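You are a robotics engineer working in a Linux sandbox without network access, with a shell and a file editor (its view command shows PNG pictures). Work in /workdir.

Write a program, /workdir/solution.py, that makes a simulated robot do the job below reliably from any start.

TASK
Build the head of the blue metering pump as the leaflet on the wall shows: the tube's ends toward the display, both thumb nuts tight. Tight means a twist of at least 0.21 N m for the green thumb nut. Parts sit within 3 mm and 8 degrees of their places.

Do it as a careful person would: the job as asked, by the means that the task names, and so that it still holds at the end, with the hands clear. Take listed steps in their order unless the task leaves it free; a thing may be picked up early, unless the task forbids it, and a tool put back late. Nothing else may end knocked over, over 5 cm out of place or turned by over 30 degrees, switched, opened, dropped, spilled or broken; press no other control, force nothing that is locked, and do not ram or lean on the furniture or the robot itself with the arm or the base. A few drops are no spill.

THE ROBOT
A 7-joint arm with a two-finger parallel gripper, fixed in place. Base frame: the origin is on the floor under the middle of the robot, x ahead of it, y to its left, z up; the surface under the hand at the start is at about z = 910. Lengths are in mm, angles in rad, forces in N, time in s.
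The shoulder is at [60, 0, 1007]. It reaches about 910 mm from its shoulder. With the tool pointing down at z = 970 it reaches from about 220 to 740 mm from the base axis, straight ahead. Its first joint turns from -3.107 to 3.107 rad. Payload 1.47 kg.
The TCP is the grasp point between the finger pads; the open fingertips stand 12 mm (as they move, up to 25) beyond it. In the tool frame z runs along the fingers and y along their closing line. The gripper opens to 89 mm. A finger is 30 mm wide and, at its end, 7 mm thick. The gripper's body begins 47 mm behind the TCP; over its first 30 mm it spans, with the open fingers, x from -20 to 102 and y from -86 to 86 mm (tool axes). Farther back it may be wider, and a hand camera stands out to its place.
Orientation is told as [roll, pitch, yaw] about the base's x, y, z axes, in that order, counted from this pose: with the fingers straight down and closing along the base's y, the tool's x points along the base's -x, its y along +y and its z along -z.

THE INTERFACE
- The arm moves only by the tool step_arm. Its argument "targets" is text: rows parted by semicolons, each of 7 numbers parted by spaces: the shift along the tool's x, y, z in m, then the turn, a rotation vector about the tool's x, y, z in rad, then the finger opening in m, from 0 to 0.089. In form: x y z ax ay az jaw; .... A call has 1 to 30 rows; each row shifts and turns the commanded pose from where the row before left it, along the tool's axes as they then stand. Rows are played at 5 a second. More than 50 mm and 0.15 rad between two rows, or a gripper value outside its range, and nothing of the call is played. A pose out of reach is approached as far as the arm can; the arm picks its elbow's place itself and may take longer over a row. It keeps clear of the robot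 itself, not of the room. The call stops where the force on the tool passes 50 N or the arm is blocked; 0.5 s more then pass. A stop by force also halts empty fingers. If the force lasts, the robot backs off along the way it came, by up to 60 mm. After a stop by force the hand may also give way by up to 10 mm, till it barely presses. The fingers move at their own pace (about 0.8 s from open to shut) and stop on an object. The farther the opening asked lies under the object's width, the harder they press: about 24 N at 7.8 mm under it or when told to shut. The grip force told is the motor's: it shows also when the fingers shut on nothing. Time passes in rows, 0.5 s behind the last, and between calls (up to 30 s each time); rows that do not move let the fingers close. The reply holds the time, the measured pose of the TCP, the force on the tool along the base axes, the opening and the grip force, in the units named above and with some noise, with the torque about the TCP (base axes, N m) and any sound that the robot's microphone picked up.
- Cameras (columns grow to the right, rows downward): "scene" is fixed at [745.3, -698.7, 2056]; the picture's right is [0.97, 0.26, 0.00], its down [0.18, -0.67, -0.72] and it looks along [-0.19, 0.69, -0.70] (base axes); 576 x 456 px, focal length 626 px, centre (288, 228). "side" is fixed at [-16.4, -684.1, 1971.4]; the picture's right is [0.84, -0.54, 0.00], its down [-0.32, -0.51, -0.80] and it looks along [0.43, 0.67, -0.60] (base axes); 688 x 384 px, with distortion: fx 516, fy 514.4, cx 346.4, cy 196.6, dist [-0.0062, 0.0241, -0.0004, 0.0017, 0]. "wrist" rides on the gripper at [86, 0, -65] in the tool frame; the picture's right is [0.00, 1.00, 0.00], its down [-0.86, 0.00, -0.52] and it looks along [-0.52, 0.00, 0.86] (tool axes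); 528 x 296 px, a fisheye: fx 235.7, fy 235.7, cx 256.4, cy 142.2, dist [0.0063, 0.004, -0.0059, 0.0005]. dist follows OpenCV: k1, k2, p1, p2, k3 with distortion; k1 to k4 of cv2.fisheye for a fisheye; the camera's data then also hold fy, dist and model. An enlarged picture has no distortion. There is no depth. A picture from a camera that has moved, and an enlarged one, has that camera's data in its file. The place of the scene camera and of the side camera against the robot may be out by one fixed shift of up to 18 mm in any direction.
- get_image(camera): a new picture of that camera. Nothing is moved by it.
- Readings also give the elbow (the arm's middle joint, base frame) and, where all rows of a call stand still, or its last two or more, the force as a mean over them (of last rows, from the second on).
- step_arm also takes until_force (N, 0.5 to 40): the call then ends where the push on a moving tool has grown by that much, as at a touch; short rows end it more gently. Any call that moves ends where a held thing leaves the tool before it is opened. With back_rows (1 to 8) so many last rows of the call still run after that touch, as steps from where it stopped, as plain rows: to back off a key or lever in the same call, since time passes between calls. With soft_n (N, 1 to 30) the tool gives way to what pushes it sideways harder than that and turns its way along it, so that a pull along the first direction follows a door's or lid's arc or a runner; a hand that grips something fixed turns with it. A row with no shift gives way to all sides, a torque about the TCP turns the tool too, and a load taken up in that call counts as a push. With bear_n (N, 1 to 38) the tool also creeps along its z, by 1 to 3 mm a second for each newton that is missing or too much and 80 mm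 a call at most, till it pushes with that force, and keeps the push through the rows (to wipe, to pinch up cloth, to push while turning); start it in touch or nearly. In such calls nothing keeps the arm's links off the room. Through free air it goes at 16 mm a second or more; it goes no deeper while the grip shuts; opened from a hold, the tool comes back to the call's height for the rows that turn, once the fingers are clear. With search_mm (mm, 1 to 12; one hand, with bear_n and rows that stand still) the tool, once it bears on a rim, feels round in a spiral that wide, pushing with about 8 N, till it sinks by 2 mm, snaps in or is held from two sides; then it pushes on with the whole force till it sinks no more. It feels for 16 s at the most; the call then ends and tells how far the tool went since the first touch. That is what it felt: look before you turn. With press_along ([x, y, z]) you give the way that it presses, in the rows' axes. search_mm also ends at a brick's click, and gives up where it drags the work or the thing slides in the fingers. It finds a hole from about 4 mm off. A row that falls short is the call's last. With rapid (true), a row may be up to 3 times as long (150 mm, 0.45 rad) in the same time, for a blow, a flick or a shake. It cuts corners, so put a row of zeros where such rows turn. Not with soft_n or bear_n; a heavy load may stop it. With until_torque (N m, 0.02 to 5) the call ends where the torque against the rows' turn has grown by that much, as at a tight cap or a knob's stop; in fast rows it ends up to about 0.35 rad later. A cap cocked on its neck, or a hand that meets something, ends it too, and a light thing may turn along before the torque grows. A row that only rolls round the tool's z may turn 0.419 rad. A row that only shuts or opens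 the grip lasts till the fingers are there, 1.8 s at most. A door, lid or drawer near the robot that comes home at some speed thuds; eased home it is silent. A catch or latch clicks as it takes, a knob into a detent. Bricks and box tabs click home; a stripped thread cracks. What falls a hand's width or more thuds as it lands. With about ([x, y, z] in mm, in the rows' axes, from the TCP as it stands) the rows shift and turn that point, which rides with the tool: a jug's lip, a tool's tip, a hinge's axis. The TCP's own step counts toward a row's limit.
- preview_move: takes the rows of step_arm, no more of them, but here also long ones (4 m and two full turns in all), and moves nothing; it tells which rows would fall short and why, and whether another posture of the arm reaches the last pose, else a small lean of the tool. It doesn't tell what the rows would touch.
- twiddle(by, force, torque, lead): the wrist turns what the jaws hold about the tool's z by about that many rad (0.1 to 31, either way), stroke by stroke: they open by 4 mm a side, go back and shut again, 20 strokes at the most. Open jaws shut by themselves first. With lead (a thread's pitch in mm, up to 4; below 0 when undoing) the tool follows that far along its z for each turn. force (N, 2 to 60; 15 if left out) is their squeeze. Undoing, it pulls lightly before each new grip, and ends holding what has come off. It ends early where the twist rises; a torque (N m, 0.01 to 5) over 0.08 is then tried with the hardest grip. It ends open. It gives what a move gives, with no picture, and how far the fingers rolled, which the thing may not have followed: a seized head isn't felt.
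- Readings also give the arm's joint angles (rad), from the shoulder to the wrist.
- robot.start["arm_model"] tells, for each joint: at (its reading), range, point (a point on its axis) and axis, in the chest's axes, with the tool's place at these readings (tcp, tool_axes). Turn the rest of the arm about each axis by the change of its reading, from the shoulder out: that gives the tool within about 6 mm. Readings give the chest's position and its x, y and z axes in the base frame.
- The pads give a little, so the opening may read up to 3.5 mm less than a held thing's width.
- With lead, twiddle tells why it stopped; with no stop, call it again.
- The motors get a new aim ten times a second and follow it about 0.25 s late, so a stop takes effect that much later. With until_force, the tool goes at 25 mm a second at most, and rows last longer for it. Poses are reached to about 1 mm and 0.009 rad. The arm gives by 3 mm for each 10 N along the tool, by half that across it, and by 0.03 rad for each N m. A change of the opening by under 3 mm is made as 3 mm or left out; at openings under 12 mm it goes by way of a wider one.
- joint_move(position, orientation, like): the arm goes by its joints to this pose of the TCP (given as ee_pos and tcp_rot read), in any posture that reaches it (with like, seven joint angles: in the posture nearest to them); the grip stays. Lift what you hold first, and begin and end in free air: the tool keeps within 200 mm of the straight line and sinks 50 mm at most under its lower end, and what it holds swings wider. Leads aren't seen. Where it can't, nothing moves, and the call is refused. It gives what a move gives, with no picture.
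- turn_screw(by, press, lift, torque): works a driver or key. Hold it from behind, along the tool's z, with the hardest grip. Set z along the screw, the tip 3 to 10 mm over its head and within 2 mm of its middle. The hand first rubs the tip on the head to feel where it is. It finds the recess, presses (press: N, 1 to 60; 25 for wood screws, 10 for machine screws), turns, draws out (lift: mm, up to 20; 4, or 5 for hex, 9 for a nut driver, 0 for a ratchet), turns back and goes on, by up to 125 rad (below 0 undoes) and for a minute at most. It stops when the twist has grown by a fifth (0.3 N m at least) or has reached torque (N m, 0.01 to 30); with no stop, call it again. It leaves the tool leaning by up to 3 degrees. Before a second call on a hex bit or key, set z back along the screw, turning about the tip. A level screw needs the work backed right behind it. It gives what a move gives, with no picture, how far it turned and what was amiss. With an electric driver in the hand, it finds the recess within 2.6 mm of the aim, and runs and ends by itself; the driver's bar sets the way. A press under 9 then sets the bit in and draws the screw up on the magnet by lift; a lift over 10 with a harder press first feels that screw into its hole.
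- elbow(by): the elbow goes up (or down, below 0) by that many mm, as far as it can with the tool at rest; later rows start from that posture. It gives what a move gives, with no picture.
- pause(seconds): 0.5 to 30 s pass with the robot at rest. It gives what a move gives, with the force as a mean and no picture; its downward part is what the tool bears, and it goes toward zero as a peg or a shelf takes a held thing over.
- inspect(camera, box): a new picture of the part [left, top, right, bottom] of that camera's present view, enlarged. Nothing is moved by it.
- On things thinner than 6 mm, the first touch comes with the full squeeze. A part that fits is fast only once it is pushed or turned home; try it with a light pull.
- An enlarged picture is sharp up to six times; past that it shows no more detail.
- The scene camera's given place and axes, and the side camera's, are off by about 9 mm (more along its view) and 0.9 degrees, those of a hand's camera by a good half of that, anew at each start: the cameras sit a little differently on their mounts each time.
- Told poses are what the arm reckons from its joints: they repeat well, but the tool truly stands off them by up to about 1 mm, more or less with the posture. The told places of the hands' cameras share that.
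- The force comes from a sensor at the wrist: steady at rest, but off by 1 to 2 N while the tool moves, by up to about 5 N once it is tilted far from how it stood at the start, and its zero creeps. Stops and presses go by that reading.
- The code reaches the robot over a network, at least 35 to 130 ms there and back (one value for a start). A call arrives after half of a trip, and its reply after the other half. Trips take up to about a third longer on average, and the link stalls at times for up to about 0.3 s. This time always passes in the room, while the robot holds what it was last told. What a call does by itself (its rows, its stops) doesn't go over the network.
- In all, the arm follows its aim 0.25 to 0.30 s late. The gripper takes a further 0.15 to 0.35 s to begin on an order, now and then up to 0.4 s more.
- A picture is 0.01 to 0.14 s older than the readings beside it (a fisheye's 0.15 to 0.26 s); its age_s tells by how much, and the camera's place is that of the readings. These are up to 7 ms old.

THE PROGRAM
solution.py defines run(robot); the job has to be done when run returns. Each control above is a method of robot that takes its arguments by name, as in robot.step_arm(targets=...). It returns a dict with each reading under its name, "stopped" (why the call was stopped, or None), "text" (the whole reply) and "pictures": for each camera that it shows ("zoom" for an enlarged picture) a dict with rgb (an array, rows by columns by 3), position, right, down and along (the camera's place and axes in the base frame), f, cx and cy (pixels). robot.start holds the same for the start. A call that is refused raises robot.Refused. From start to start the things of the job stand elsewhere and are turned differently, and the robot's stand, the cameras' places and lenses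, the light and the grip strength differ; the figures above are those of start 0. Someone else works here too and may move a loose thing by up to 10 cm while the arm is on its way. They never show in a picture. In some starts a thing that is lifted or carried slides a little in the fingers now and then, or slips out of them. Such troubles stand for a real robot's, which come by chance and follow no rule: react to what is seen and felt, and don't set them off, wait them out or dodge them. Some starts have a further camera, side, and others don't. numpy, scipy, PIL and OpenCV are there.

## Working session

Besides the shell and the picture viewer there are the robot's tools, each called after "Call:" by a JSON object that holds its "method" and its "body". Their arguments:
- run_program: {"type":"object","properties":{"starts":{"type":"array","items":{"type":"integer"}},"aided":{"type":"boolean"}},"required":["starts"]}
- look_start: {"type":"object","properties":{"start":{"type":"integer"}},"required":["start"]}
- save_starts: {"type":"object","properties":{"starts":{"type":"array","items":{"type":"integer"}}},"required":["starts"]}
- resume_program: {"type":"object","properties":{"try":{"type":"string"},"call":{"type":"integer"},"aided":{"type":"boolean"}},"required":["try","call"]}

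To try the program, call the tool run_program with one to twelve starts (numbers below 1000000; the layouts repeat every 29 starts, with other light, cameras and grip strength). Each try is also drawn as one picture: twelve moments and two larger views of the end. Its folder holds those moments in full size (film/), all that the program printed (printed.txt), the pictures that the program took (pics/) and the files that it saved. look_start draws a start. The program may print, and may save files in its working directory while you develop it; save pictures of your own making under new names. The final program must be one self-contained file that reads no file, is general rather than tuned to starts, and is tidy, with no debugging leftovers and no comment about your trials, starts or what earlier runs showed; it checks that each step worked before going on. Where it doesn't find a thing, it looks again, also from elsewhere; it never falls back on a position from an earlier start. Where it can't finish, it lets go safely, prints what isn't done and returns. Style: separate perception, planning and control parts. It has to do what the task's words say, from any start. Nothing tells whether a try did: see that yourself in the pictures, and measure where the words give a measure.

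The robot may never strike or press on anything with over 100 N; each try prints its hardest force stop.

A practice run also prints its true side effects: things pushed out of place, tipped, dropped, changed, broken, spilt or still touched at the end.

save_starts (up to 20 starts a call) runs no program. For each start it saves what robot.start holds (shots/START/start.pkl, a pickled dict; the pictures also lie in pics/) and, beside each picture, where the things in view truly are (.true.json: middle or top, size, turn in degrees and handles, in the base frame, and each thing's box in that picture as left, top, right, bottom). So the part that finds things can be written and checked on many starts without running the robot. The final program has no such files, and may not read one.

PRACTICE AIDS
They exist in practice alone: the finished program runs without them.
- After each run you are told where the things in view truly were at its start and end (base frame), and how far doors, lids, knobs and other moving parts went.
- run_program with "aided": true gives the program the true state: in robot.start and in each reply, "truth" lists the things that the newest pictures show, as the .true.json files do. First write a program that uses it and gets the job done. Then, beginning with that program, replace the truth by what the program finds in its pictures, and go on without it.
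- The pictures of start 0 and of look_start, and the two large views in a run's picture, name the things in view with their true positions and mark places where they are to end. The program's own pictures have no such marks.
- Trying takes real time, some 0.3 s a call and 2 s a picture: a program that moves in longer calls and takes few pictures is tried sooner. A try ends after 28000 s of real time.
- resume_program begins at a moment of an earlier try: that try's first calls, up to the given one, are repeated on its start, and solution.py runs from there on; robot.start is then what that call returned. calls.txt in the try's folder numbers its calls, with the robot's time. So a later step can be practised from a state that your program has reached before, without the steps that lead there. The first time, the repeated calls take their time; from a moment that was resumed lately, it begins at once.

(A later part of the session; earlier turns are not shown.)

```bash
cd /workdir; cat src/00_head.py src/10_geometry.py src/40_view.py src/44_pump.py src/46_bench.py
```

```text
"""Builds the head of the metering pump: rotor, four rollers, cassette, cover, two thumb nuts.

Lengths are in mm, angles in rad. Poses are 4 x 4 matrices in the base frame. The hand frame is
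the tool frame turned over: z runs up the wrist, y along the closing line, the camera sits at -x.
"""
from copy import copy
from dataclasses import dataclass, replace
from itertools import product

import cv2
import numpy as np
from scipy import ndimage
from scipy.spatial.transform import Rotation

PI = np.pi
PATIENCE = 9                # setbacks in a row after which a step is given up


class Setback(Exception):
    """A step did not work; looking again and repeating it may help."""


# ==================================================================================================
# Geometry
# ==================================================================================================

def frame(position=(0, 0, 0), yaw=0.0, lean=0.0, roll=0.0):
    """The pose that is turned by yaw about z, rolled about its own x and leant about its own y."""
    pose = np.eye(4)
    pose[:3, :3] = Rotation.from_euler("ZXY", [yaw, roll, lean]).as_matrix()
    pose[:3, 3] = position
    return pose


def nudge(change):
    """The pose given by a shift and a rotation vector."""
    pose = frame(change[:3])
    pose[:3, :3] = Rotation.from_rotvec(change[3:6]).as_matrix()
    return pose


def change_of(pose):
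    return np.r_[pose[:3, 3], Rotation.from_matrix(pose[:3, :3]).as_rotvec()]


def yaw_of(pose):
    return np.arctan2(-pose[0, 1], pose[1, 1])


def slant_of(pose):
    """Its lean and its roll."""
    return np.array([np.arctan2(-pose[2, 0], pose[2, 2]), np.arcsin(np.clip(pose[2, 1], -1, 1))])


def raised(pose, height):
    return frame((0, 0, height)) @ pose


def apply(pose, points):
    return np.asarray(points) @ pose[:3, :3].T + pose[:3, 3]


def inverse(pose):
    return np.linalg.inv(pose)


def wrap(angle, period=2 * PI):
    return (angle + period / 2) % period - period / 2


def gap(a, b):
    """Level distance between two poses."""
    return np.linalg.norm(a[:2, 3] - b[:2, 3])


def distance(a, b):
    """How far apart two poses are, with a turn counted by the way it makes 60 mm off its axis."""
    return np.linalg.norm(change_of(inverse(a) @ b) * (1, 1, 1, 60, 60, 60))


def box_distance(points, boxes):
    """Distance from each point to the nearest box (lower corner, upper corner); < 0 inside."""
    nearest = np.full(len(points), np.inf)
    for low, high in boxes:
        out = np.maximum(low - points, points - high)
        away = np.linalg.norm(np.maximum(out, 0), axis=1) + np.minimum(out.max(axis=1), 0)
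        nearest = np.minimum(nearest, away)
    return nearest


def screened(eye, points, boxes):
    """Which points are hidden from the eye by one of the boxes."""
    hidden = np.zeros(len(points), bool)
    sight = points - eye + 1e-9
    for low, high in boxes:
        a, b = (low - eye) / sight, (high - eye) / sight
        enter, leave = np.minimum(a, b).max(axis=1), np.maximum(a, b).min(axis=1)
        hidden |= (enter < leave) & (enter < 1) & (leave > 0)
    return hidden


def pierces(eye, points, radius, bottom, top):
    """Which lines of sight through the points pass through a drum about the z axis."""
    sight = points - eye + 1e-9
    ends = (np.array([bottom, top]) - eye[2]) / sight[:, 2:]
    nearest = -(sight[:, :2] @ eye[:2]) / (sight[:, :2] ** 2).sum(axis=1)
    nearest = np.clip(nearest, ends.min(axis=1), ends.max(axis=1))
    return np.linalg.norm(eye[:2] + nearest[:, None] * sight[:, :2], axis=1) < radius


# ==================================================================================================
# Perception: pictures and outlines
# ==================================================================================================

class View:
    """A picture with its camera. The mount corrects the pose that the robot tells for it."""

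    def __init__(self, picture, mount=np.eye(4), hand=None, opening=FULL_OPENING):
        self.rgb = np.asarray(picture["rgb"], np.float32)
        self.told = frame(picture["position"])
        axes = np.column_stack([picture["right"], picture["down"], picture["along"]])
        self.told[:3, :3] = Rotation.from_matrix(axes).as_matrix()
        self.focal = picture["f"]
        self.centre = np.array([picture["cx"], picture["cy"]]) - 0.5
        self.fisheye = picture["dist"] if picture.get("model") == "fisheye" else None
        self.mount, self.hand = mount, hand
        # (pose, boxes) of what may hide things from the camera
        self.blinds = [] if hand is None else [(hand, [*finger_boxes(opening), PALM])]

    def behind(self, parts=(), pump=None):
        """The same view, knowing that these parts and the pump's housing may hide things."""
        view = copy(self)
        view.blinds = self.blinds + [(part.pose, part.kind.boxes) for part in parts]
        if pump is not None:
            view.blinds.append((pump, HOUSING_BOX))
        return view

    @property
    def pose(self):
        return self.told @ self.mount

    @property
    def eye(self):
        return self.pose[:3, 3]

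    @property
    def in_hand(self):
        return inverse(self.hand) @ self.told

    def pixels(self, local):
        """Pixels of points that are given in the camera's own axes."""
        if self.fisheye is None:
            return self.centre + self.focal * local[:, :2] / np.maximum(local[:, 2:], 1e-3)
        across = np.maximum(np.hypot(local[:, 0], local[:, 1]), 1e-9)
        angle = np.minimum(np.arctan2(across, local[:, 2]), 1.5)
        radius = angle * np.polyval([*self.fisheye[::-1], 1.0], angle ** 2)
        return self.centre + self.focal * local[:, :2] * (radius / across)[:, None]

    def project(self, points):
        return self.pixels(apply(inverse(self.pose), points))

    def onto_level(self, points, height):
        """Where the lines of sight through the points meet a level plane."""
        sight = points - self.eye
        return self.eye + sight * (height - self.eye[2]) / sight[:, 2:]

    def sees(self, points):
        """Which points lie in the picture and are not hidden."""
        pixels = self.project(points)
        seen = ((pixels > 1) & (pixels < np.array(self.rgb.shape[1::-1]) - 2)).all(axis=1)
        for pose, boxes in self.blinds:
            local = inverse(pose)
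            seen[seen] = ~screened(apply(local, self.eye), apply(local, points[seen]), boxes)
        return seen

    def sample(self, pixels, image=None):
        pixels = pixels.astype(np.float32)
        return cv2.remap(self.rgb if image is None else image, pixels[..., 0], pixels[..., 1],
                         cv2.INTER_LINEAR, borderMode=cv2.BORDER_REPLICATE)

    def from_above(self, grid):
        """The picture laid onto a level grid, and which of the grid's cells it really shows."""
        points = grid.points.reshape(-1, 3)
        shrink = grid.pitch * self.focal / np.linalg.norm(grid.middle - self.eye)
        image = cv2.GaussianBlur(self.rgb, (0, 0), max(0.4 * shrink, 0.1))
        shape = (grid.size, grid.size)
        image = self.sample(self.project(points).reshape(*shape, 2), image)
        return image, self.sees(points).reshape(shape) & (image.max(axis=2) > 6)


class Grid:
    """A level square of cells; rows run along the base's y and columns along its x."""

    def __init__(self, middle, half, pitch):
        self.middle, self.half, self.pitch = np.asarray(middle, float), half, pitch
        self.size = 2 * int(half / pitch) + 1
        self.corner = self.middle - self.size // 2 * pitch * np.array([1, 1, 0])
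        rows, columns = np.indices((self.size, self.size))
        self.points = self.corner + pitch * np.dstack([columns, rows, 0 * rows])

    def place(self, row, column):
        return self.corner + self.pitch * np.array([column, row, 0.0])

    def cells(self, points):
        """(column, row) of the cells under the points."""
        return np.rint((points - self.corner)[:, :2] / self.pitch).astype(np.int32)


# ==================================================================================================
# Perception: the pump
# ==================================================================================================

def blueness(rgb):
    return np.log((rgb[..., 2] + 8) / (rgb[..., 0] + 8))


def spot_pump(view, height):
    """Middles of the blue things within reach that are about as large as the pump."""
    grid = Grid((*SHOULDER[:2], height - 18), 800, 4.0)
    image, seen = view.from_above(grid)
    blue = seen & (blueness(image) > np.median(blueness(view.rgb)) + 0.35)
    blue = cv2.morphologyEx(blue.astype(np.uint8), cv2.MORPH_CLOSE, np.ones((11, 11)))
    spots = []
    for contour in cv2.findContours(blue, cv2.RETR_EXTERNAL, cv2.CHAIN_APPROX_SIMPLE)[0]:
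        (column, row), sides, _ = cv2.minAreaRect(contour)
        spot = grid.place(row, column) + (0, 0, 18)
        if 100 < grid.pitch * max(sides) < 300 and 250 < np.linalg.norm(spot - SHOULDER) < 700:
            spots.append((np.prod(sides), spot))
    return [spot for _, spot in sorted(spots, key=lambda entry: -entry[0])]


def find_plate(view, around, radius, fitted):
    """The pose of the pump's top plate near a point, up to half a turn; None if it is not there."""
    trials = [frame(around, yaw) for yaw in np.arange(0, PI, 0.05)]
    index, shift = match(view, [placed(PLATE, trial) for trial in trials], radius)
    guess = shift @ trials[index]
    clear = view.behind(part.moved(guess @ frame(yaw=yaw)) for part in fitted for yaw in (0, PI))
    pose, agreement = fit([clear], PLATE, guess, (5, 5, 10, 1e-3, 1e-3, 0.05), (5, 2, 1))
    shown = view.sees(apply(pose, PLATE[:, :3])).mean()
    return pose if agreement > 0.6 and shown > 0.5 else None


def calibrate(views, pump, fitted):
    """From many views of the plate: how the camera really sits on the hand, and the pump's pose."""
    plates = [(view, find_plate(view, pump[:3, 3], 25, fitted)) for view in views]
    edges = [Edges(view, PLATE, plate @ frame(yaw=0 if plate[:3, 0] @ pump[:3, 0] > 0 else PI), 1.0)
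             for view, plate in plates if plate is not None]
    if len(edges) < 5:
        raise Setback("the pump's plate was seen too seldom")

    def errors(change):
        plate, mount = pump @ nudge(change[6:]), nudge(change[:6])
        return np.concatenate([each.errors(plate, mount) for each in edges])

    change, doubt = np.zeros(12), (4, 4, 4, 0.01, 0.01, 0.01, 9, 9, 9, 2e-4, 2e-4, 0.02)
    for spread in (8.0, 2.0, 0.7):
        change = adjust(errors, change, doubt, spread)
    if np.median(np.abs(errors(change))) > 0.8:
        raise Setback("the views of the pump do not agree")
    return nudge(change[:6]), pump @ nudge(change[6:])


def face_the_display(views, pump):
    """The pump's pose with its display toward -x, judged by the long side that was seen best."""
    face = np.array([[(-HOUSING[0], y, z) for y in range(-65, 66, 2)] for z in range(-50, -2, 2)])
    sights = []
    for view, pose in product(views, (pump, pump @ frame(yaw=PI))):
        points = apply(pose, face.reshape(-1, 3))
        eye = apply(inverse(pose), view.eye) - face.mean(axis=(0, 1))
        if view.sees(points).mean() > 0.9:
            blue = blueness(view.sample(view.project(points).reshape(*face.shape[:2], 2)))
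            panel = (blue[:12] < np.percentile(blue, 85) - 0.25).mean()
            sights.append((-eye[0] / np.linalg.norm(eye), panel, pose))
    slant, panel, pose = max(sights, key=lambda sight: sight[0], default=(0, 0, None))
    if slant < 0.1 or 0.15 < panel < 0.4:
        raise Setback("the pump's display was not made out")
    return pose if panel >= 0.4 else pose @ frame(yaw=PI)


def find_seated(views, pump, seat, height):
    """The part for this seat (pump's frame), if most views show it at that height over the seat."""
    expected = seat.moved(raised(pump, height))
    sights = [refine([view], expected, level_doubt(seat, 0.7, 0.03), reaches=(1.5, 0.8))
              for view in views]
    turns = [yaw_of(inverse(expected.pose) @ part.pose) for part, agreement in sights
             if agreement > 0.5 and gap(part.pose, expected.pose) < 2.5]
    if 2 * len(turns) <= len(views):
        return None
    return Part(seat.kind, seat.pose @ frame(yaw=np.median(turns)))


# ==================================================================================================
# Perception: the bench
# ==================================================================================================

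def mosaic(views, grid):
    """The colour that most views give each cell, as a multiple of the bench's own colour."""
    middle = np.linalg.norm(grid.points - grid.middle, axis=2) < 260
    layers = []
    for view in views:
        image, seen = view.from_above(grid)
        own = np.median(image[seen & middle], axis=0)
        layers.append(np.where(seen[..., None], (image + 3) / (own + 3), np.inf))
    count = np.isfinite(layers).sum(axis=0, keepdims=True)
    colours = np.take_along_axis(np.sort(layers, axis=0), np.maximum(count - 1, 0) // 2, axis=0)[0]
    return np.where(count[0] > 0, colours, 0.01)


def sweep(views, grid, heights):
    """For each height over the grid: how well the views agree on an edge there, from 0 to 1."""
    floor = Grid(grid.middle, 2 * grid.half, grid.pitch)
    floors = []
    for view in views:
        image, seen = view.from_above(floor)
        seen = ndimage.binary_erosion(seen, iterations=4)
        floors.append(np.dstack([np.log(image.mean(axis=2) + 5), seen]).astype(np.float32))
    for height in heights:
        total, power, count = 0, 0, 0
        for view, image in zip(views, floors):
            stretch = 1 / (1 - height / (view.eye[2] - grid.middle[2]))
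            shift = (view.eye + stretch * (grid.corner - view.eye) - floor.corner)[:2] / grid.pitch
            layer = cv2.warpAffine(image, np.column_stack([stretch * np.eye(2), shift]),
                                   (grid.size, grid.size),
                                   flags=cv2.INTER_LINEAR | cv2.WARP_INVERSE_MAP)
            grey, seen = cv2.GaussianBlur(layer[..., 0], (0, 0), 0.8), layer[..., 1] > 0.99
            slope = np.array([cv2.Sobel(grey, -1, 1, 0), cv2.Sobel(grey, -1, 0, 1)])
            slope *= seen / (cv2.magnitude(*slope) + 0.12)
            total, power, count = total + slope, power + slope ** 2, count + seen
        pairs = (total ** 2 - power).sum(axis=0) / np.maximum(count * (count - 1), 20)
        yield cv2.GaussianBlur(pairs, (0, 0), 2.5)


def identify(views, kind, spot, radius):
    """The way of lying near a spot that the nearest views agree with most, and how well.

    Only the three that agree best count, since glare may wash a part out in some.
    """
    body = apply(spot, kind.solid)
    views = sorted(views, key=lambda view: np.linalg.norm(view.eye - spot[:3, 3])
                   - 2000 * view.sees(body).mean())
    rated = []
    for lie in kind.lies:
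        part, _ = locate(views[0], Part(kind, spot @ lie, spot[2, 3]), radius)
        agreements = [refine([view], part, level_doubt(part, 1.5, 0.03))[1] for view in views[:5]]
        rated.append((part, np.mean(sorted(agreements)[-3:])))
    return max(rated, key=lambda entry: entry[1] - 0.08 * entry[0].toppled)


def patches(mask, grid, kind):
    """(row, column) of the mask's patches that are of a kind's size; small ones may touch."""
    mask = cv2.morphologyEx(mask.astype(np.uint8), cv2.MORPH_CLOSE, np.ones((3, 3)))
    contours = cv2.findContours(mask, cv2.RETR_EXTERNAL, cv2.CHAIN_APPROX_SIMPLE)[0]
    if kind.drums:
        depth = ndimage.distance_transform_edt(cv2.drawContours(mask, contours, -1, 1, cv2.FILLED))
        depth = grid.pitch * ndimage.gaussian_filter(depth, 1.0)
        peaks = depth == ndimage.maximum_filter(depth, 9)
        return np.argwhere(peaks & (depth > 4.5) & (depth < kind.radius + 4))
    rectangles = [cv2.minAreaRect(contour) for contour in contours]
    sizes = [grid.pitch * (np.sort(sides)[::-1] + 1) for _, sides, _ in rectangles]
    return [middle[::-1] for (middle, _, _), size in zip(rectangles, sizes)
            if (size > 0.6 * np.array(kind.size)).all() and size[0] < 1.3 * kind.size[0] + 15]


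def spot_parts(views, grid, colours, pump, fitted):
    """The parts that lie on the bench, by colour, size and outline; the surest of too many."""
    light, bench = colours.mean(axis=2), pump[2, 3] - PLATE_HEIGHT
    parts = []
    for kind in sorted(KINDS, key=lambda kind: -kind.radius):
        mask = kind.shows(light, *np.moveaxis(colours / light[..., None], 2, 0))
        spots = [frame((*grid.place(*cell)[:2], bench)) for cell in patches(mask, grid, kind)]
        sights = [identify(views, kind, spot, 4 + 0.35 * kind.radius) for spot in spots]
        for part, agreement in sorted(sights, key=lambda sight: -sight[1]):
            sure = agreement > (0.77 if part.toppled else 0.6)
            free = part.apart_from(parts) and gap(part.pose, pump) > 65
            if sure and free and missing(kind, fitted + parts):
                parts.append(part)
    return parts


def find_stray(views, pump, fitted, seat):
    """A part for this seat that has dropped onto the plate or the part under the seat, or None."""
    twins = [part.moved(pump) for part in fitted if part.kind is seat.kind]
    views = [view.behind(twins) for view in views]
    spots = product((-45, -15, 15, 45), (-54, -18, 18, 54), (0, seat.pose[2, 3]))
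    sights = [identify(views, seat.kind, pump @ frame(spot), 19) for spot in spots]
    part, agreement = max((sight for sight in sights if sight[0].apart_from(twins)),
                          key=lambda sight: sight[1])
    return part if agreement > 0.6 else None


def find_askew(views, pump, seat):
    """A large part for this seat that has dropped onto the pump and rests there anyhow, or None."""
    views = sorted(views, key=lambda view: -view.sees(apply(pump, PUMP_SOLID)).mean())[:7]
    above = min(views, key=lambda view: gap(view.pose, pump))
    middle = apply(pump, seat.middle)
    part = Part(seat.kind, frame(-middle) @ pump @ seat.pose, pump[2, 3])
    rises = np.arange(0, seat.kind.entry - seat.pose[2, 3] + 1, 12)
    yaws = np.arange(-0.8, 0.8, max(2.2 / seat.kind.radius, 0.05))
    sights = []
    for lean, roll in product(np.linspace(-0.4, 0.4, 5), repeat=2):
        trials = [part.moved(frame(middle + (0, 0, rise), 0, lean, roll) @ frame(yaw=yaw))
                  for rise, yaw in product(rises, yaws)]
        index, shift = match(above, [trial.outline(above.eye) for trial in trials], 65)
        sights.append(refine_freely(views, trials[index].moved(shift)))
    part, agreement = max(sights, key=lambda sight: sight[1])
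    return part if agreement > 0.55 else None


def find_again(view, part):
    """Finds a loose part from close by, also if it was moved a little or rests on something."""
    if part.askew:
        return refine_freely([view], part)
    found, agreement = identify([view], part.kind, part.spot, 30)
    if agreement < 0.7 and not part.kind.drums:
        propped, better = refine_freely([view], found)
        if better > agreement + 0.15:
            return propped, better
    return found, agreement


def plain_cells(colours):
    """The cells that have the bench's own colour, in light or in shadow."""
    light = colours.mean(axis=2)
    return (np.abs(colours / light[..., None] - 1).max(axis=2) < 0.06) & (abs(light - 0.9) < 0.45)


def bare_top(colours):
    """The largest patch of plain cells."""
    labels, _ = ndimage.label(ndimage.binary_opening(plain_cells(colours), iterations=4))
    return labels == np.bincount(labels[labels > 0]).argmax()


def find_clearings(grid, colours):
    """Spots of the bench not far from the pump, each as x, y and the free radius round it."""
    free = grid.pitch * ndimage.distance_transform_edt(bare_top(colours))
    near = np.linalg.norm(grid.points - grid.middle, axis=2) < 280
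    return np.dstack([grid.points[..., :2], free])[::15, ::15][(near & (free > 40))[::15, ::15]]


def find_clutter(views, grid, colours, pump, parts):
    """Points that fill what else stands on the bench, and the walls round it."""
    bench, plain = pump[2, 3] - PLATE_HEIGHT, plain_cells(colours)

    # Glass shows little, so a faint edge counts where the thing also has a foot to stand on.
    needed = np.where(plain, 0.37, 0.17)
    heights = np.arange(8, 240, 4.0)
    floor = Grid((*grid.middle[:2], bench), grid.half, grid.pitch)
    scores = np.array(list(sweep(views, floor, heights)))
    peaks = (scores > needed) & (scores >= ndimage.maximum_filter1d(scores, 5, axis=0))
    tops = (peaks * heights[:, None, None]).max(axis=0)

    known = np.zeros(tops.shape, np.uint8)
    for solid in (apply(pump, 1.18 * PUMP_SOLID), *[part.solid for part in parts]):
        cv2.fillConvexPoly(known, cv2.convexHull(grid.cells(solid)), 1)
    room = np.vstack([np.argwhere(bare_top(colours))[:, ::-1], grid.cells([np.zeros(3)])])
    room = cv2.convexHull(room.astype(np.int32))
    inside = cv2.fillConvexPoly(np.zeros_like(known), room, 1) > 0
    tops[ndimage.binary_dilation(known, iterations=6) | ~inside] = 0
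    tops[(tops < 30) & (plain | ndimage.binary_dilation(known, iterations=14))] = 0     # shadows
    tops = ndimage.grey_opening(tops, size=2)
    patches, _ = ndimage.label(tops > 10, np.ones((3, 3)))
    tops[np.bincount(patches.ravel())[patches] < 12] = 0

    tops = ndimage.maximum_filter(tops, size=3)[::2, ::2]
    things = np.column_stack([grid.points[::2, ::2, :2][tops > 10], bench + 3 + tops[tops > 10]])
    corners = [grid.place(row, column)[:2] for column, row in [*room[:, 0], room[0, 0]]]
    walls = np.vstack([np.linspace(a, b, int(np.linalg.norm(b - a) / 12) + 1, endpoint=False)
                       for a, b in zip(corners, corners[1:])])
    walls = np.column_stack([walls, np.full(len(walls), bench + 450)])
    return extrude(things, bench), extrude(walls, bench)


@dataclass
class Scene:
    pump: np.ndarray
    fitted: list            # parts at their seats, in the pump's frame
    loose: list
    clearings: np.ndarray
    clutter: np.ndarray
    walls: np.ndarray

    @property
    def bench(self):
        return self.pump[2, 3] - PLATE_HEIGHT

    def things(self, but=None):
        """Points that fill everything on the bench, but for one loose part."""
        parts = [*self.loose, *[part.moved(self.pump) for part in self.fitted]]
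        return np.vstack([apply(self.pump, PUMP_SOLID), self.clutter,
                          *[part.solid for part in parts if part is not but]])

    def obstacles(self, level, but=None):
        """The things and walls that stand up over a level."""
        points = np.vstack([self.things(but), self.walls])
        return points[points[:, 2] > level + 1]


def map_bench(views, pump, fitted):
    bench = pump[2, 3] - PLATE_HEIGHT
    views = [view.behind(pump=pump) for view in views]
    grid = Grid((*pump[:2, 3], bench + 18), 440, 2.0)
    colours = mosaic(views, grid)
    loose = spot_parts(views, grid, colours, pump, fitted)
    return Scene(pump, fitted, loose, find_clearings(grid, colours),
                 *find_clutter(views, grid, colours, pump, loose))
```

```bash
cd /workdir; cat src/50_plan.py src/60_arm.py
```

```text
# ==================================================================================================
# Planning
# ==================================================================================================

AMPLE = 15.0                # room beyond which more is of no use
SPREAD, RELEASE = 12.0, 8.0     # opening beyond a part's width, to take it and to let it go
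HOVER = 14.0                # how high a part is brought over its shaft, pin or studs
DETOUR = 25.0               # the gain in merit for which a part is set down and taken anew


def turn_between(start, start_winding, goal):
    """The change of yaw from one pose to another, the way round that the last joint allows."""
    return winding(goal) - start_winding + wrap(azimuth(goal[:3, 3]) - azimuth(start[:3, 3]))


def trace(start, start_winding, stations, step):
    """Closely spaced poses through the stations."""
    poses, wound = [], start_winding
    for goal in stations:
        shift = goal[:3, 3] - start[:3, 3]
        turn, tip = turn_between(start, wound, goal), slant_of(goal) - slant_of(start)
        count = np.ceil(max(np.linalg.norm(shift) / step, np.linalg.norm([turn, *tip]) / 0.12, 1))
        for share in np.arange(1, count + 1) / count:
            poses.append(frame(start[:3, 3] + share * shift, yaw_of(start) + share * turn,
                               *slant_of(start) + share * tip))
        start, wound = goal, winding(goal)
    return poses


def facing_out(position, lean, wound=0.0):
    """The hand at a position, with the camera on the side away from the robot unless wound."""
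    return frame(position, azimuth(position) + PI + wound, lean)


def lookout_stations():
    """Poses from which the camera sweeps the whole bench."""
    return [facing_out(SHOULDER + apply(frame(yaw=bearing), (320, 0, 240)), 0.7)
            for bearing in (0.0, 0.7, -0.7)]


def survey_stations(pump, attempt):
    """Poses high over the bench from which the camera sees all round the pump, from many sides."""
    out = outward(pump)
    left = np.cross((0, 0, 1), out)
    middle = pump + (0, 0, 260) + apply(frame(yaw=2.4 * attempt), (min(10 * attempt, 25), 0, 0))
    return [within_reach(facing_out(middle + ahead * out + aside * left, lean))
            for ahead, aside, lean in ((-200, 0, 0.65), (-230, -20, 0.2), (-190, -170, 0.25),
                                       (-60, -200, 0.4), (-50, -130, 0.9), (20, 0, 0.8),
                                       (-50, 130, 0.9), (-70, 130, 0.35), (-200, 140, 0.4))]


def calibration_stations(pump):
    return [within_reach(facing_out(pump + [0, 0, 145] - 25 * outward(pump), 0.0, wound))
            for wound in (-1.9, 0.0, 1.9)]


def clearance(pose, boxes, points):
    """How far boxes that ride with a pose stay off the points; AMPLE at most."""
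    points = apply(inverse(pose), points)
    near = ((points > boxes.min(axis=(0, 1)) - AMPLE) & (points < boxes.max(axis=(0, 1)) + AMPLE))
    return box_distance(points[near.all(axis=1)], boxes).min(initial=AMPLE)


def merit(hand, opening, points, lift=20.0):
    """The room round the hand in this pose, less what is awkward about it and lifting from it."""
    wound, spare = abs(winding(hand)), slack(raised(hand, lift))
    twisted = wound + 100 * max(wound - 2.7, 0)
    strained = 0.4 * max(30 - spare, 0) + 6 * max(-spare, 0)
    folded = 0.3 * max(300 - np.linalg.norm(stretch(hand)), 0)
    straight = 80 * max(0.45 - wrist_bend(hand), 0)
    cramped = 120 * max(azimuth(SHOULDER + stretch(hand)) - MAST_SIDE, 0)
    room = clearance(hand, hand_boxes(opening), points)
    return room - 2 * max(4 - room, 0) - twisted - strained - folded - straight - cramped


def rate_grips(scene, part, grips, tried):
    """For each grip: its merit for taking this part, which should stay in view.

    Grips that are like the poses already tried in vain count for less.
    """
    kind, level = part.kind, part.level
    points, body = scene.obstacles(level, but=part), apply(inverse(scene.pump), part.solid[::5])
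    ratings = []
    for grip in grips:
        hand = part.pose @ grip.hand
        hidden = screened(apply(inverse(scene.pump) @ hand, CAMERA), body, HOUSING_BOX).mean()
        sunk = max(level + SKIM - 0.8 - tip_height(hand, kind.width), 0)
        repeated = sum(max(1 - distance(hand, pose) / 60, 0) for pose in tried)
        penalty = grip.penalty + 12 * hidden + 100 * sunk + 20 * repeated
        ratings.append(merit(hand, kind.width + grip.excess + SPREAD, points) - penalty)
    return np.array(ratings)


def best_spot(scene, part, hands):
    """The pose on the bench that has most room for a part, and for these hand poses round it."""
    kind, points = part.kind, scene.obstacles(scene.bench, but=part)

    def rating(spot, free):
        room = min(merit(spot @ hand, kind.width + SPREAD, points) for hand in hands)
        return room - max(kind.radius + 30 - free, 0) - 0.01 * gap(spot, part.pose)

    places = [(frame((x, y, scene.bench)), free) for x, y, free in scene.clearings]
    spots = [(place @ frame(yaw=yaw), free) for place, free in (*places, (part.spot, np.inf))
             for yaw in np.arange(12) * PI / 6]
    return max(spots, key=lambda spot: rating(*spot))[0]


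def plan_fitting(scene, part, seat, tried):
    """The best grip for going straight to the seat, its rating, and the best for the seat alone."""
    kind = part.kind
    points = scene.obstacles(scene.pump[2, 3] + kind.floor, but=part)
    count = kind.turns or 12
    seats = [seat @ frame(yaw=2 * PI * k / count) for k in range(count)]
    takings, lift = rate_grips(scene, part, kind.grips, tried), kind.entry + HOVER - seat[2, 3]
    grips, ratings, fittings = [], [], []
    for index, place in product(np.argsort(-takings)[:400 // count], seats):
        grip = replace(kind.grips[index], seat=place)
        start, goal = part.pose @ grip.hand, scene.pump @ place @ grip.hand
        fitting = merit(goal, kind.width + RELEASE, points, lift)
        turn = turn_between(start, winding(start), goal)
        grips.append(grip)
        ratings.append(takings[index] + fitting - 2 * abs(turn))
        fittings.append(fitting - grip.penalty)
    return grips[np.argmax(ratings)], max(ratings), grips[np.argmax(fittings)]


def plan_transfer(scene, part, seat, tried):
    """The grip that takes a part to its seat; if none suits both places, to where one does."""
    kind = part.kind
    direct, rating, wanted = plan_fitting(scene, part, seat, tried)
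    if rating > -DETOUR:
        return direct
    grips = [*kind.grips, *kind.rough]
    takings = rate_grips(scene, part, grips, tried)
    grip = grips[takings.argmax()]
    landing = raised(grip.hand, max(SKIM - tip_height(grip.hand, kind.width), 0))
    spot = best_spot(scene, part, [landing, wanted.hand])
    others = replace(scene, loose=[other for other in scene.loose if other is not part])
    _, later, _ = plan_fitting(others, Part(kind, spot, spot[2, 3]), seat, [])
    if min(takings.max(), later) < rating + DETOUR:
        return direct
    return grip if grip.excess else replace(grip, landing=spot @ landing)


def next_tilts(part):
    """The tilts that take a toppled part a quarter turn at most toward standing."""
    if part.tilt > 0.75 * PI:
        return [PI / 2]
    return [0, PI] if len(part.kind.drums) == 1 else [0]


def handlings(part, goals):
    """Grips that take a round part as it lies and land it at the origin at one of these tilts.

    It turns as the hand changes its lean; what is left of the turn, it does itself as it settles.
    """
    kind = part.kind
    _, bottom, top = kind.drums[-1]
    band = [(0, 0, z) for z in np.arange(bottom + 0.5, top)]
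    spins = [0] if part.turns else np.arange(12) * PI / 6
    grips = []
    for goal, facing, lean, aside in product(goals, (-1, 1), LEANS, range(-12, 13, 2)):
        hand = grip_on(aside, 0, (facing < 0) * PI, lean, kind.width, SKIM)
        held = inverse(hand) @ rested(kind.drums, part.tilt)
        x, _, z = apply(held, band).T
        hold = ((np.abs(x) < 14) & (z > 0.5 - finger_reach(kind.width))).sum()
        wanted = lean + facing * (goal - part.tilt)
        left = wanted - np.clip(wanted, LEANS[0], LEANS[-1])
        if hold >= 4 and abs(left) < 0.35:
            landing = rested(kind.drums, goal - facing * left) @ inverse(held)
            drop = max(SKIM - tip_height(landing, kind.width), 0)
            penalty = drop + 20 * abs(left) + 1.5 * max(11 - hold, 0) + 3 * abs(lean - 0.1)
            grips += [Grip(frame(yaw=spin) @ inverse(held), penalty, landing=raised(landing, drop))
                      for spin in spins]
    return sorted(grips, key=lambda grip: grip.penalty)


def plan_righting(scene, part, tried):
    """The grip that sets a toppled part down a step nearer upright.

    Where there is no room for the grip that turns it, it is only carried to where there is.
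    """
    def best(grips):
        ratings = rate_grips(scene, part, grips, tried)
        return ratings.max() + grips[0].penalty, grips[ratings.argmax()]

    turnings = handlings(part, next_tilts(part))
    rating, grip = best(turnings)
    hands = [grip.landing]
    if rating < 0:
        _, grip = best(handlings(part, [part.tilt]))
        hands = [grip.landing, rested(part.kind.drums, part.tilt) @ turnings[0].hand]
    return replace(grip, landing=best_spot(scene, part, hands) @ grip.landing)


def plan_stroke(nut):
    """The hand's poses for a clockwise stroke on a nut; it leans only if the reach asks for it."""
    for lean in np.arange(0, 0.51, 0.1):
        hand = frame((0, 0, 9.5), lean=lean) @ frame((0, 0, finger_reach(NUT.width)))
        stroke = [raised(facing_out(nut[:3, 3], 0.0, wound), THREAD_PITCH * wound / (2 * PI)) @ hand
                  for wound in np.linspace(0.7, -0.7, 13)]
        if min(slack(raised(pose, 10)) for pose in stroke) > 0:
            break
    return stroke


def hover(hand, height):
    return tipped(backed_off(hand, height))


def climb(hand, level):
    """Stations from a pose to a level over it: clear of the work, then inward if the reach ends."""
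    clear = hover(hand, np.clip(level - hand[2, 3], 0, 150))
    return [clear, within_reach(raised(clear, max(level - clear[2, 3], 0)))]


def approaches(scene, start, goal):
    """Stations from which a held part, already turned, may cover the last stretch to its goal.

    Onto the pump it comes from the front or the back, which is the short way and between the studs.
    """
    ways = [((start - goal)[:3, 3] * min(120 / (gap(start, goal) + 1e-6), 1), 25)]
    if gap(goal, scene.pump) < 80 < gap(start, scene.pump):
        ways += [(side * 120 * scene.pump[:3, 0], 0) for side in (-1, 1)]
    return [([frame(way) @ goal, goal], penalty) for way, penalty in ways]


def plan_route(scene, start, start_winding, goal, opening, held):
    """Stations up, across and down to the goal, and the least room along them.

    A held part is carried no higher than the things on the way ask, so that it cannot fall far.
    """
    things, boxes = scene.things(), hand_boxes(opening)
    everything = np.vstack([things, scene.walls])

    def room(hand):
        free = clearance(hand, boxes, everything)
        return min(free, clearance(hand @ held.pose, held.kind.boxes, things)) if held else free

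    def lowest_free(hand):
        enough = max(room(goal) - 1, 6) if held and gap(hand, goal) < 80 else AMPLE
        best = (-np.inf, None)
        for height in np.arange(floor, scene.bench + 291, 10):
            free = room(tipped(raised(hand, height - hand[2, 3])))
            if free > best[0] + 1:
                best = (free, height)
            if free >= enough:
                break
        return best[1]

    def arched(stations, inward):
        path = [start, *trace(start, start_winding, stations, 20)]
        bulge = inward * np.sin(np.linspace(0, PI, len(path)))
        path = [frame(-by * outward(hand[:3, 3])) @ hand for by, hand in zip(bulge, path)]
        needed = ndimage.maximum_filter1d([lowest_free(hand) for hand in path], 3)
        needed[[0, -1]] = np.maximum(needed[[0, -1]], (start[2, 3], goal[2, 3]))
        heights = np.minimum(np.maximum.accumulate(needed),
                             np.maximum.accumulate(needed[::-1])[::-1])
        return [tipped(raised(hand, height - hand[2, 3])) for hand, height in zip(path, heights)]

    floor = goal[2, 3] - (goal[2, 3] - scene.bench - (68 if held else 165)) // 10 * 10
    routes = []
    for inward in (0, 60, 120, 180):
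        for stations, penalty in approaches(scene, start, goal) if held else [([goal], 0)]:
            path = arched(stations, inward)
            free = min(room(hand) for hand in path)
            lack = max(min(room(path[0]), room(path[-1]), 12) - 2 - free, 0)
            cost = 30 * lack + penalty + max(hand[2, 3] for hand in path) + len(path)
            routes.append((cost, lack, [*path, goal], free))
        _, lack, route, free = min(routes, key=lambda entry: entry[0])
        if not lack:
            break
    return route, free


def pinched(part, grip):
    """Where a part (hand frame) comes to sit once the pads have centred and squared it."""
    pose = inverse(grip.hand)
    pose[[0, 2], 3] += apply(part.pose, grip.hand[:3, 3])[[0, 2]]
    return Part(part.kind, pose)


# ==================================================================================================
# Control
# ==================================================================================================

FELL_SHORT = "the arm fell short"


def numbers(values):
    return " ".join(f"{value:.6f}" for value in values)


class Arm:
    """Moves the hand, works the fingers and takes pictures."""

    def __init__(self, robot):
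        self.robot = robot
        self.reading = robot.start
        self.jaw = min(self.width, FULL_OPENING)
        self.aim = self.pose
        self.mount = np.eye(4)
        self.lens = self.picture()

    @property
    def pose(self):
        pose = frame(self.reading["ee_pos"])
        pose[:3, :3] = Rotation.from_euler("xyz", self.reading["tcp_rot"]).as_matrix()
        return pose

    @property
    def width(self):
        return self.reading["width"]

    @property
    def winding(self):
        """The present winding, with the last joint telling which way round the hand is turned."""
        told = -self.reading["joint angles"][6]
        return told + wrap(winding(self.pose) - told)

    @property
    def drawn(self):
        """How far a fixed thing in the fingers has drawn the hand along its closing line."""
        closing = self.aim[:3, 1]
        return closing * (closing @ (self.pose - self.aim)[:3, 3])

    def call(self, control, **arguments):
        try:
            return getattr(self.robot, control)(**arguments)
        except self.robot.Refused as refusal:
            self.aim = self.pose
            raise Setback(f"the robot refused {control}: {refusal}") from refusal

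    def follow(self, poses, free=True, **options):
        """Runs through closely spaced poses; returns why the robot stopped early, if it did.

        The joints stick a little, so the commanded pose is reckoned by averaging the readings
        that are taken while nothing holds the hand.
        """
        for first in range(0, len(poses), 30):
            rows = []
            for pose in poses[first:first + 30]:
                step = change_of(TOOL_IN_HAND @ inverse(self.aim) @ pose @ TOOL_IN_HAND)
                rows.append(numbers([*step[:3] / 1000, *step[3:], self.jaw / 1000]))
                self.aim = pose
            self.reading = self.call("step_arm", targets="; ".join(rows), **options)
            error = change_of(inverse(self.aim) @ self.pose)
            short = np.linalg.norm(error[:3]) > 6 or np.linalg.norm(error[3:]) > 0.06
            if self.reading["stopped"] or short:
                self.aim = self.pose
                return self.reading["stopped"] or FELL_SHORT
        if free:
            self.aim = self.aim @ nudge(0.35 * error)
        return None

    def move(self, *stations, step=40.0, **options):
        """Goes through the stations in straight lines and comes to rest."""
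        poses = trace(self.aim, self.winding, stations, step)
        stop = self.follow(poses + poses[-1:] * 2, **options)
        if stop is FELL_SHORT and self.raise_elbow():
            reached = np.argmin([distance(self.aim, pose) for pose in poses])
            poses = trace(self.aim, self.winding, poses[reached:], step)
            stop = self.follow(poses + poses[-1:] * 2, **options)
        if stop and "robot's body" in stop:     # it stays blocked until it is swung off the mast
            self.follow([raised(frame(SHOULDER, -0.012) @ frame(-SHOULDER) @ self.aim, 6)] * 2)
        return stop

    def raise_elbow(self):
        """Brings the elbow back up if the hand's turns have swung it out; tells if they had."""
        swung = abs(np.cross(outward(self.aim[:3, 3]), self.reading["elbow"] - SHOULDER)[2]) > 60
        if swung:
            self.reading = self.call("elbow", by=200)
            self.aim = self.pose
        return swung

    def grip(self, opening):
        self.jaw = float(np.clip(opening, 0, FULL_OPENING))
        self.follow([self.aim], free=False)

    def feel_for_hole(self):
        """Works the held part into its hole, then eases off what still strains it sideways."""
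        self.follow([self.aim] * 2, bear_n=6, search_mm=3)
        self.follow([self.aim] * 4, soft_n=1.5)
        self.aim = self.pose

    def twist(self, stroke, torque):
        """Turns clockwise through the poses, up to this torque; returns the torque that it met."""
        before = self.reading["ft_torque"][2]
        stop = self.follow(stroke, free=False, until_torque=torque)
        if stop and "torque grew" not in stop:
            raise Setback("the hand was stopped in its turn")
        return torque if stop else self.reading["ft_torque"][2] - before

    def picture(self, camera="wrist"):
        picture = self.call("get_image", camera=camera)["pictures"][camera]
        if camera != "wrist":
            return View(picture)
        return View(picture, self.mount, self.pose, self.width)

    def close_up(self, point, radius):
        """An enlarged wrist picture of the ball of this radius round the point."""
        local = apply(inverse(self.pose @ self.lens.in_hand @ self.mount), [point])
        half = np.clip(self.lens.focal * radius / np.linalg.norm(local), 44, 146)
        size = np.array(self.lens.rgb.shape[1::-1])
        middle = np.clip(self.lens.pixels(local)[0], half, size - half)
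        box = [int(round(value)) for value in (*(middle - half), *(middle + half))]
        picture = self.call("inspect", camera="wrist", box=box)["pictures"]["zoom"]
        return View(picture, self.mount, self.pose, self.width)
```

```bash
cd /workdir/dev; cat t48.py; echo ------; cat t49.py; echo ------; cat rec.py; echo -----; cat log.py; cat mod.py; cat ed.py; ls ../runs | tail -30
```

```text
from rec import *
runs=[os.path.basename(d) for d in sorted(glob.glob('/workdir/runs/05[469]_*')+glob.glob('/workdir/runs/063_*'))] if (os:=__import__('os')) else 0
for run in runs:
    out=[]
    try: R=recs(run)
    except Exception: continue
    seen=False
    for r in R:
        if r[1] not in('find_in_hand','refine') or r[3][0][1]!='rotor': continue
        v=view(r[2]); p=un(r[3][0])
        if r[1]=='find_in_hand': p=p.moved(v.hand); seen=True; f=lambda q:S.refine([v],q,(1.5,1,0.4,0.004,0.01,0.02),v.hand)
        elif seen: f=lambda q:S.refine([v],q,S.level_doubt(q,0.7,0.03),reaches=(1.5,0.8))
        else: f=lambda q:S.refine([v],q,S.level_doubt(q,1.5,0.02))
        q,a=max((f(S.Part(p.kind,p.pose@S.frame(yaw=y))) for y in np.arange(-0.15,0.16,0.05)),key=lambda e:e[1])
        o=un(r[4][0]); o=o.moved(v.hand) if r[1]=='find_in_hand' else o
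        out.append(f"{r[1][:4]} {r[4][1]:.2f}/{np.degrees(S.yaw_of(S.inverse(p.pose)@o.pose)):+.1f} -> {a:.2f}/{np.degrees(S.yaw_of(S.inverse(p.pose)@q.pose)):+.1f}")
    print(run[4:],' | '.join(out))
r=[r for r in recs('059_start113') if r[0]==171][0]; v=view(r[2]); p=un(r[3][0]).moved(v.hand); best=[]
for dx,dy,dz,t in S.product(range(-6,7,2),(-1,0,1),range(-8,3,2),(-0.15,0,0.15)):
    q=p.moved(v.hand@S.frame((dx,dy,dz-18),lean=t)@S.frame((0,0,18))@S.inverse(v.hand)); q,a=S.refine([v],q,(1,1,1,0.004,0.05,0.01),S.frame(q.middle,S.yaw_of(v.hand))); best.append((a,S.apply(S.inverse(v.hand),q.middle)-S.apply(S.inverse(v.hand),p.middle),np.degrees(q.tilt)))
for b in sorted(best,key=lambda b:-b[0])[:8]: print(b)
------
from rec import *
import json,re,os
from PIL import Image
def load(run,n):
    d=f'/workdir/runs/{run}'
    calls=[l.split() for l in open(d+'/calls.txt') if l.split()[0].isdigit()]
    k=sum(c[3]=='inspect' for c in calls if int(c[0])<=n)
    f=sorted(glob.glob(d+'/pics/*_zoom.json'))[k-1]; pic=json.load(open(f)); pic['rgb']=np.array(Image.open(f[:-4]+'png').convert('RGB'))
    l=[l for l in open(d+'/joints.txt') if int(l.split()[0])<=n][-1]; a=re.findall(r'\[[^\]]*\]',l); w=float(l.split(']')[4].split()[0])
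    hand=S.frame(eval(a[0])); hand[:3,:3]=S.Rotation.from_euler('xyz',eval(a[1])).as_matrix()
    st=pickle.load(open(d+'/states.pkl','rb')); s=st[max(m for m in st if m<=n)][2]
    return S.View(pic,s['mount'],hand,w),s
ims=[]
runs=[os.path.basename(d) for d in sorted(glob.glob('/workdir/runs/059_*')+glob.glob('/workdir/runs/063_*'))]
for run in runs:
    L=open(f'/workdir/runs/{run}/log.txt').read().split('\n')
    for i,l in enumerate(L):
        if ' insert cover' in l:
            m=[x for x in L[i+1:i+5] if ' fit: ' in x]
            if not m: continue
            n=int(m[0].split()[0][1:]); v,s=load(run,n); pump=s['scene'][0]
            held=un(s['held']).moved(v.hand); fitted=[un(p).moved(pump) for p in s['fitted']]; out=[]
            for parts in ([held,*fitted],fitted):
                w=v.behind(parts); T,a=S.fit([w],S.PLATE,pump,(2,2,0.3,1e-3,1e-3,0.01))
                out.append(f"n={w.sees(S.apply(pump,S.PLATE[:,:3])).sum()} {T[:3,3]-pump[:3,3]} {np.degrees(S.yaw_of(T)-S.yaw_of(pump)):.2f} a={a:.2f}")
            print(run,n,' | '.join(out))
            if run=='063_start121':
                im=np.clip(v.rgb[...,::-1],0,255).astype(np.uint8).copy(); pts=S.apply(T,S.PLATE[:,:3])
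                for q,e in zip(v.project(pts),w.sees(pts)): cv2.circle(im,(int(q[0]),int(q[1])),2,(0,255,0) if e else (0,0,255),-1)
                ims.append(cv2.resize(im,(480,480)))
cv2.imwrite('m.png',np.hstack(ims))
------
import mod,pickle,numpy as np,cv2,glob,sys,time
from tile import tile
S=mod.load(); K={k.name:k for k in S.KINDS}
np.set_printoptions(precision=2,suppress=True,linewidth=200)
def view(d):
    v=S.View.__new__(S.View); v.__dict__.update(d); v.rgb=cv2.imdecode(d['rgb'],1).astype(np.float32); return v
def un(x): return S.Part(K[x[1]],x[2]) if isinstance(x,tuple) and len(x)==3 and isinstance(x[0],str) else x
def recs(run): return pickle.load(open(f'/workdir/runs/{run}/recs.pkl','rb'))
def draw(v,parts,crop=None,size=320):
    im=np.clip(v.rgb[...,::-1]*1.2,0,255).astype(np.uint8).copy(); px=v.project(parts[0].outline(v.eye)[:,:3])
    c=(px.max(0)+px.min(0))/2; h=crop or max((px.max(0)-px.min(0)).max()*0.7,30); s=size/2/h
    im=cv2.warpAffine(im,np.array([[s,0,size/2-s*c[0]],[0,s,size/2-s*c[1]]]),(size,size),flags=cv2.INTER_CUBIC)
    for p,col in zip(parts,[(255,0,255),(0,255,255),(255,255,0)]):
        for q in (v.project(p.outline(v.eye)[:,:3])-c)*s+size/2: cv2.circle(im,(int(q[0]*16),int(q[1]*16)),16,col,-1,cv2.LINE_AA,4)
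    return im
_view=view
def view(d):
    v=_view(d)
    if not hasattr(v,'blinds'): v.blinds=[(v.hand,[*S.finger_boxes(v.opening), np.array([(-42, -52, 42), (38, 52, 150)])])]
    return v
def P(T): return f"[{T[0,3]:.1f} {T[1,3]:.1f} {T[2,3]:.1f} y{np.degrees(S.yaw_of(T)):.0f} l{np.degrees(S.slant_of(T)[0]):.0f}]"
-----


# ---- development logging ----
import sys, pickle, traceback, os
np.set_printoptions(precision=2, suppress=True, linewidth=200)
def _p(T): return f"[{T[0,3]:.1f} {T[1,3]:.1f} {T[2,3]:.1f} y{np.degrees(yaw_of(T)):.0f} l{np.degrees(slant_of(T)[0]):.0f}]"
def _c(T): return change_of(T)*[1,1,1,57.3,57.3,57.3]
class _Proxy:
    def __init__(s, robot): s.r=robot; s.start=robot.start; s.Refused=robot.Refused; s.n=globals().get('_N0',0); s.t=0; s.truth=None; s.low=False
    def __getattr__(s, name):
        def call(**k):
            r=getattr(s.r,name)(**k); s.n+=1; s.t=r.get('time_s',s.t)
            if r.get('truth'): s.truth=r['truth']
            if name not in ('inspect','get_image','preview_move'):
                with open('joints.txt','a') as f: print(s.n,name[:4],r['ee_pos'],r['tcp_rot'],r['joint angles'],r['elbow'],r['width'],r['stopped'] or '',*[l for l in r['text'].split('\n') if 'short' in l or 'reach' in l],file=f)
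            snd=[l for l in r['text'].split('\n') if l.startswith('heard')]
            if r.get('stopped') or snd or name in ('twiddle','elbow') or 'search_mm' in k or 'soft_n' in k:
                print(f"  #{s.n} t={s.t} {name[:4]} {' '.join(f'{a}={b}' for a,b in k.items() if a not in ('targets','by','lead','torque'))} STOP={str(r.get('stopped')).split(';')[0][:70]} {snd or ''} {r.get('ee_pos')} w={r.get('width')} F={r.get('ft_force')}", *[l for l in r['text'].split('\n') if l.startswith('fingers')])
            if 'elbow' in r and r['elbow'][2]<1130 and not s.low: print('  LOW ELBOW',s.n,r['elbow'])
            if 'elbow' in r: s.low=r['elbow'][2]<1130
            return r
        return call
_R=None; _recs=[]; _states={}; _quiet=[0]; _A=None
def _pk(x): return ('part',x.kind.name,x.pose.copy()) if isinstance(x,Part) else x
def _vw(v): return dict(v.__dict__,rgb=cv2.imencode('.png',v.rgb.astype(np.uint8))[1])
def _wrap_fn(name, show, rec=False, hush=True):
    f=globals()[name]
    def g(*a,**k):
        a0=[_pk(x) for x in a[1:]]
        _quiet[0]+=hush
        try: out=f(*a,**k)
        finally: _quiet[0]-=hush
        if _quiet[0]: return out
        m=show(out,*a,**k)
        if m: print(f"  #{_R.n} {name}: {m}")
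        if m and rec: _recs.append((_R.n,name,_vw(a[0][0] if isinstance(a[0],list) else a[0]),[x.name if isinstance(x,Kind) else x for x in a0],[_pk(x) for x in out]))
        return out
    globals()[name]=g
def _snap(A):
    sc=A.scene
    return dict(mount=A.arm.mount,fitted=[_pk(p) for p in A.fitted],held=_pk(A.held),origin=A.origin,jaw=A.arm.jaw,aim=A.arm.aim,
                scene=sc and (sc.pump,[_pk(p) for p in sc.loose],sc.clutter.astype(np.int16),sc.walls.astype(np.int16)),clearings=sc and sc.clearings)
def _wrap_m(cls,name,say=True):
    f=getattr(cls,name)
    def g(self,*a,**k):
        global _A; _A=self
        if say: print(f"#{_R.n} t={_R.t} {name} {a[0].kind.name if a and hasattr(a[0],'kind') else ''} at {_p(self.arm.pose)}")
        _states[_R.n]=(name,[_pk(x) for x in a],_snap(self))
        return f(self,*a,**k)
    setattr(cls,name,g)
def _scene(s,views,*a):
    _recs.append((_R.n,'survey',[_vw(v) for v in views],s.pump,[_pk(p) for p in s.fitted]))
    return f"pump {_p(s.pump)} "+'; '.join(p.kind.name[:3]+_p(frame(p.middle,yaw_of(p.pose),*slant_of(p.pose))) for p in s.loose)
_wrap_fn('map_bench',_scene)
_wrap_fn('identify',lambda o,v,kind,spot,r: f"{kind.name} off={o[0].pose[:2,3]-spot[:2,3]} at {o[0].middle} tilt={np.degrees(o[0].tilt):.0f} agree={o[1]:.2f}",True)
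def _stray(o,views,pump,fitted,seat):
    _recs.append((_R.n,'stray',[_vw(v) for v in views],pump,[_pk(p) for p in fitted]))
    return 'None' if o is None else f"{o.middle} tilt={np.degrees(o.tilt):.0f}"
_wrap_fn('find_stray',_stray)
_wrap_fn('find_askew',lambda o,views,pump,seat: _stray(o,views,pump,[],seat))
_wrap_fn('plan_righting',lambda o,scene,part,tried: f"hand={_p(part.pose@o.hand)} wind={winding(part.pose@o.hand):.2f} room={clearance(part.pose@o.hand,hand_boxes(part.kind.width+SPREAD),scene.obstacles(part.level,part)):.1f} land={_p(o.landing)} wind={winding(o.landing):.2f} room={clearance(o.landing,hand_boxes(part.kind.width+SPREAD),scene.obstacles(scene.bench,part)):.1f}")
_wrap_fn('find_in_hand',lambda o,v,held: f"{held.kind.name} change={o[0].middle-held.middle} {_c(o[0].pose@inverse(held.pose))[3:]} agree={o[1]:.2f}",True)
_wrap_fn('refine',lambda o,v,part,*a,**k: f"{part.kind.name} off={o[0].middle-part.middle} agree={o[1]:.2f}" ,True)
_wrap_fn('refine_freely',lambda o,v,part: f"{part.kind.name} at {o[0].middle} tilt={np.degrees(o[0].tilt):.0f} agree={o[1]:.2f}",True)
_f=find_seated
def find_seated(views,pump,seat,height):
    if len(views)==1: return _f(views,pump,seat,height)
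    _quiet[0]+=1
    try: out=_f(views,pump,seat,height)
    finally: _quiet[0]-=1
    if out: print('  ALREADY SEATED',seat.kind.name,height)
    return out
_wrap_fn('calibrate',lambda o,*a: f"mount={_c(o[0])}")
_wrap_fn('find_plate',lambda o,*a: None if o is not None else 'NONE')
_wrap_fn('fit',lambda o,v,outline,guess,*a: f"plate change={o[0][:3,3]-guess[:3,3]} {np.degrees(yaw_of(o[0])-yaw_of(guess)):.2f} n={v[0].sees(apply(o[0],outline[:,:3])).sum()} agree={o[1]:.2f}")
_wrap_fn('plan_transfer',lambda o,scene,part,seat,tried: f"hand={_p(part.pose@o.hand)} roll={slant_of(part.pose@o.hand)[1]:.2f} wind={winding(part.pose@o.hand):.2f} slack={slack(part.pose@o.hand):.0f} room={clearance(part.pose@o.hand,hand_boxes(part.kind.width+SPREAD),np.vstack([scene.things(but=part),scene.walls])):.1f} "+(f"seat={_p(scene.pump@o.seat@o.hand)}" if o.seat is not None else f"LANDING={o.landing is not None and _p(o.landing)}"))
def _route(o,scene,start,w,goal,opening,held):
    if o[1]<8: return f"top={max(T[2,3] for T in o[0]):.0f} room={o[1]:.1f}"
_wrap_fn('plan_route',_route)
for _n in ('survey','install','insert','tighten','let_go','set_down'): _wrap_m(Assembler,_n)
_run=run
def run(robot):
    global _R
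    out=sys.stdout; sys.stdout=open('log.txt','w',buffering=1); _R=_Proxy(robot)
    try: _run(_R)
    except Exception: traceback.print_exc(file=sys.stdout); print('CRASH')
    pickle.dump(_recs,open('recs.pkl','wb')); pickle.dump(_states,open('states.pkl','wb'))
    sys.stdout=out
    print(' | '.join(l.strip().replace('; looking again','')[:60] for l in open('log.txt') if not l.startswith((' ','#')))[-500:])

_tw=Arm.twist; _tws=[]
def _twist(self,stroke,torque):
    try: out=_tw(self,stroke,torque)
    except Setback: print('  twists',' '.join(_tws)); _tws.clear(); raise
    _tws.append(f"{out:.2f}/{np.linalg.norm(self.reading['ft_force']):.0f}")
    if out>0.24: print(f"  twists n={len(_tws)} lean={slant_of(stroke[0])[0]:.1f}",' '.join(_tws),f"at {wrap(yaw_of(stroke[0])-yaw_of(self.pose))+0.117:.2f}"); _tws.clear()
    return out
Arm.twist=_twist
import glob,sys,types
def source(extra=()):
    return ''.join(open(f).read() for f in sorted(glob.glob('/workdir/src/[0-9]*.py'))+list(extra))
def load():
    m=types.ModuleType('sol'); sys.modules['sol']=m
    src=source(); open('/tmp/sol.py','w').write(src)
    exec(compile(src,'/tmp/sol.py','exec'),m.__dict__); return m
if __name__=='__main__':
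    open('/workdir/solution.py','w').write(source(sys.argv[1:]).rstrip()+'\n')
def sub(p, *pairs):
    p='/workdir/src/'+p; s=open(p).read()
    for a,b in pairs:
        assert s.count(a)==1,(p,a,s.count(a))
        s=s.replace(a,b)
    open(p,'w').write(s)
def between(p,a,b,new):
    p='/workdir/src/'+p; s=open(p).read()
    i=s.index(a); j=s.index(b,i) if b else len(s)
    open(p,'w').write(s[:i]+new+s[j:])
056_start99
057_start82
058_start82
059_start107
059_start108
059_start109
059_start110
059_start111
059_start112
059_start113
059_start114
059_start115
059_start134
059_start140
059_start144
060_start109
061_start144
062_start144
063_start116
063_start117
063_start118
063_start119
063_start120
063_start121
063_start122
063_start123
063_start124
063_start125
063_start126
063_start127
```

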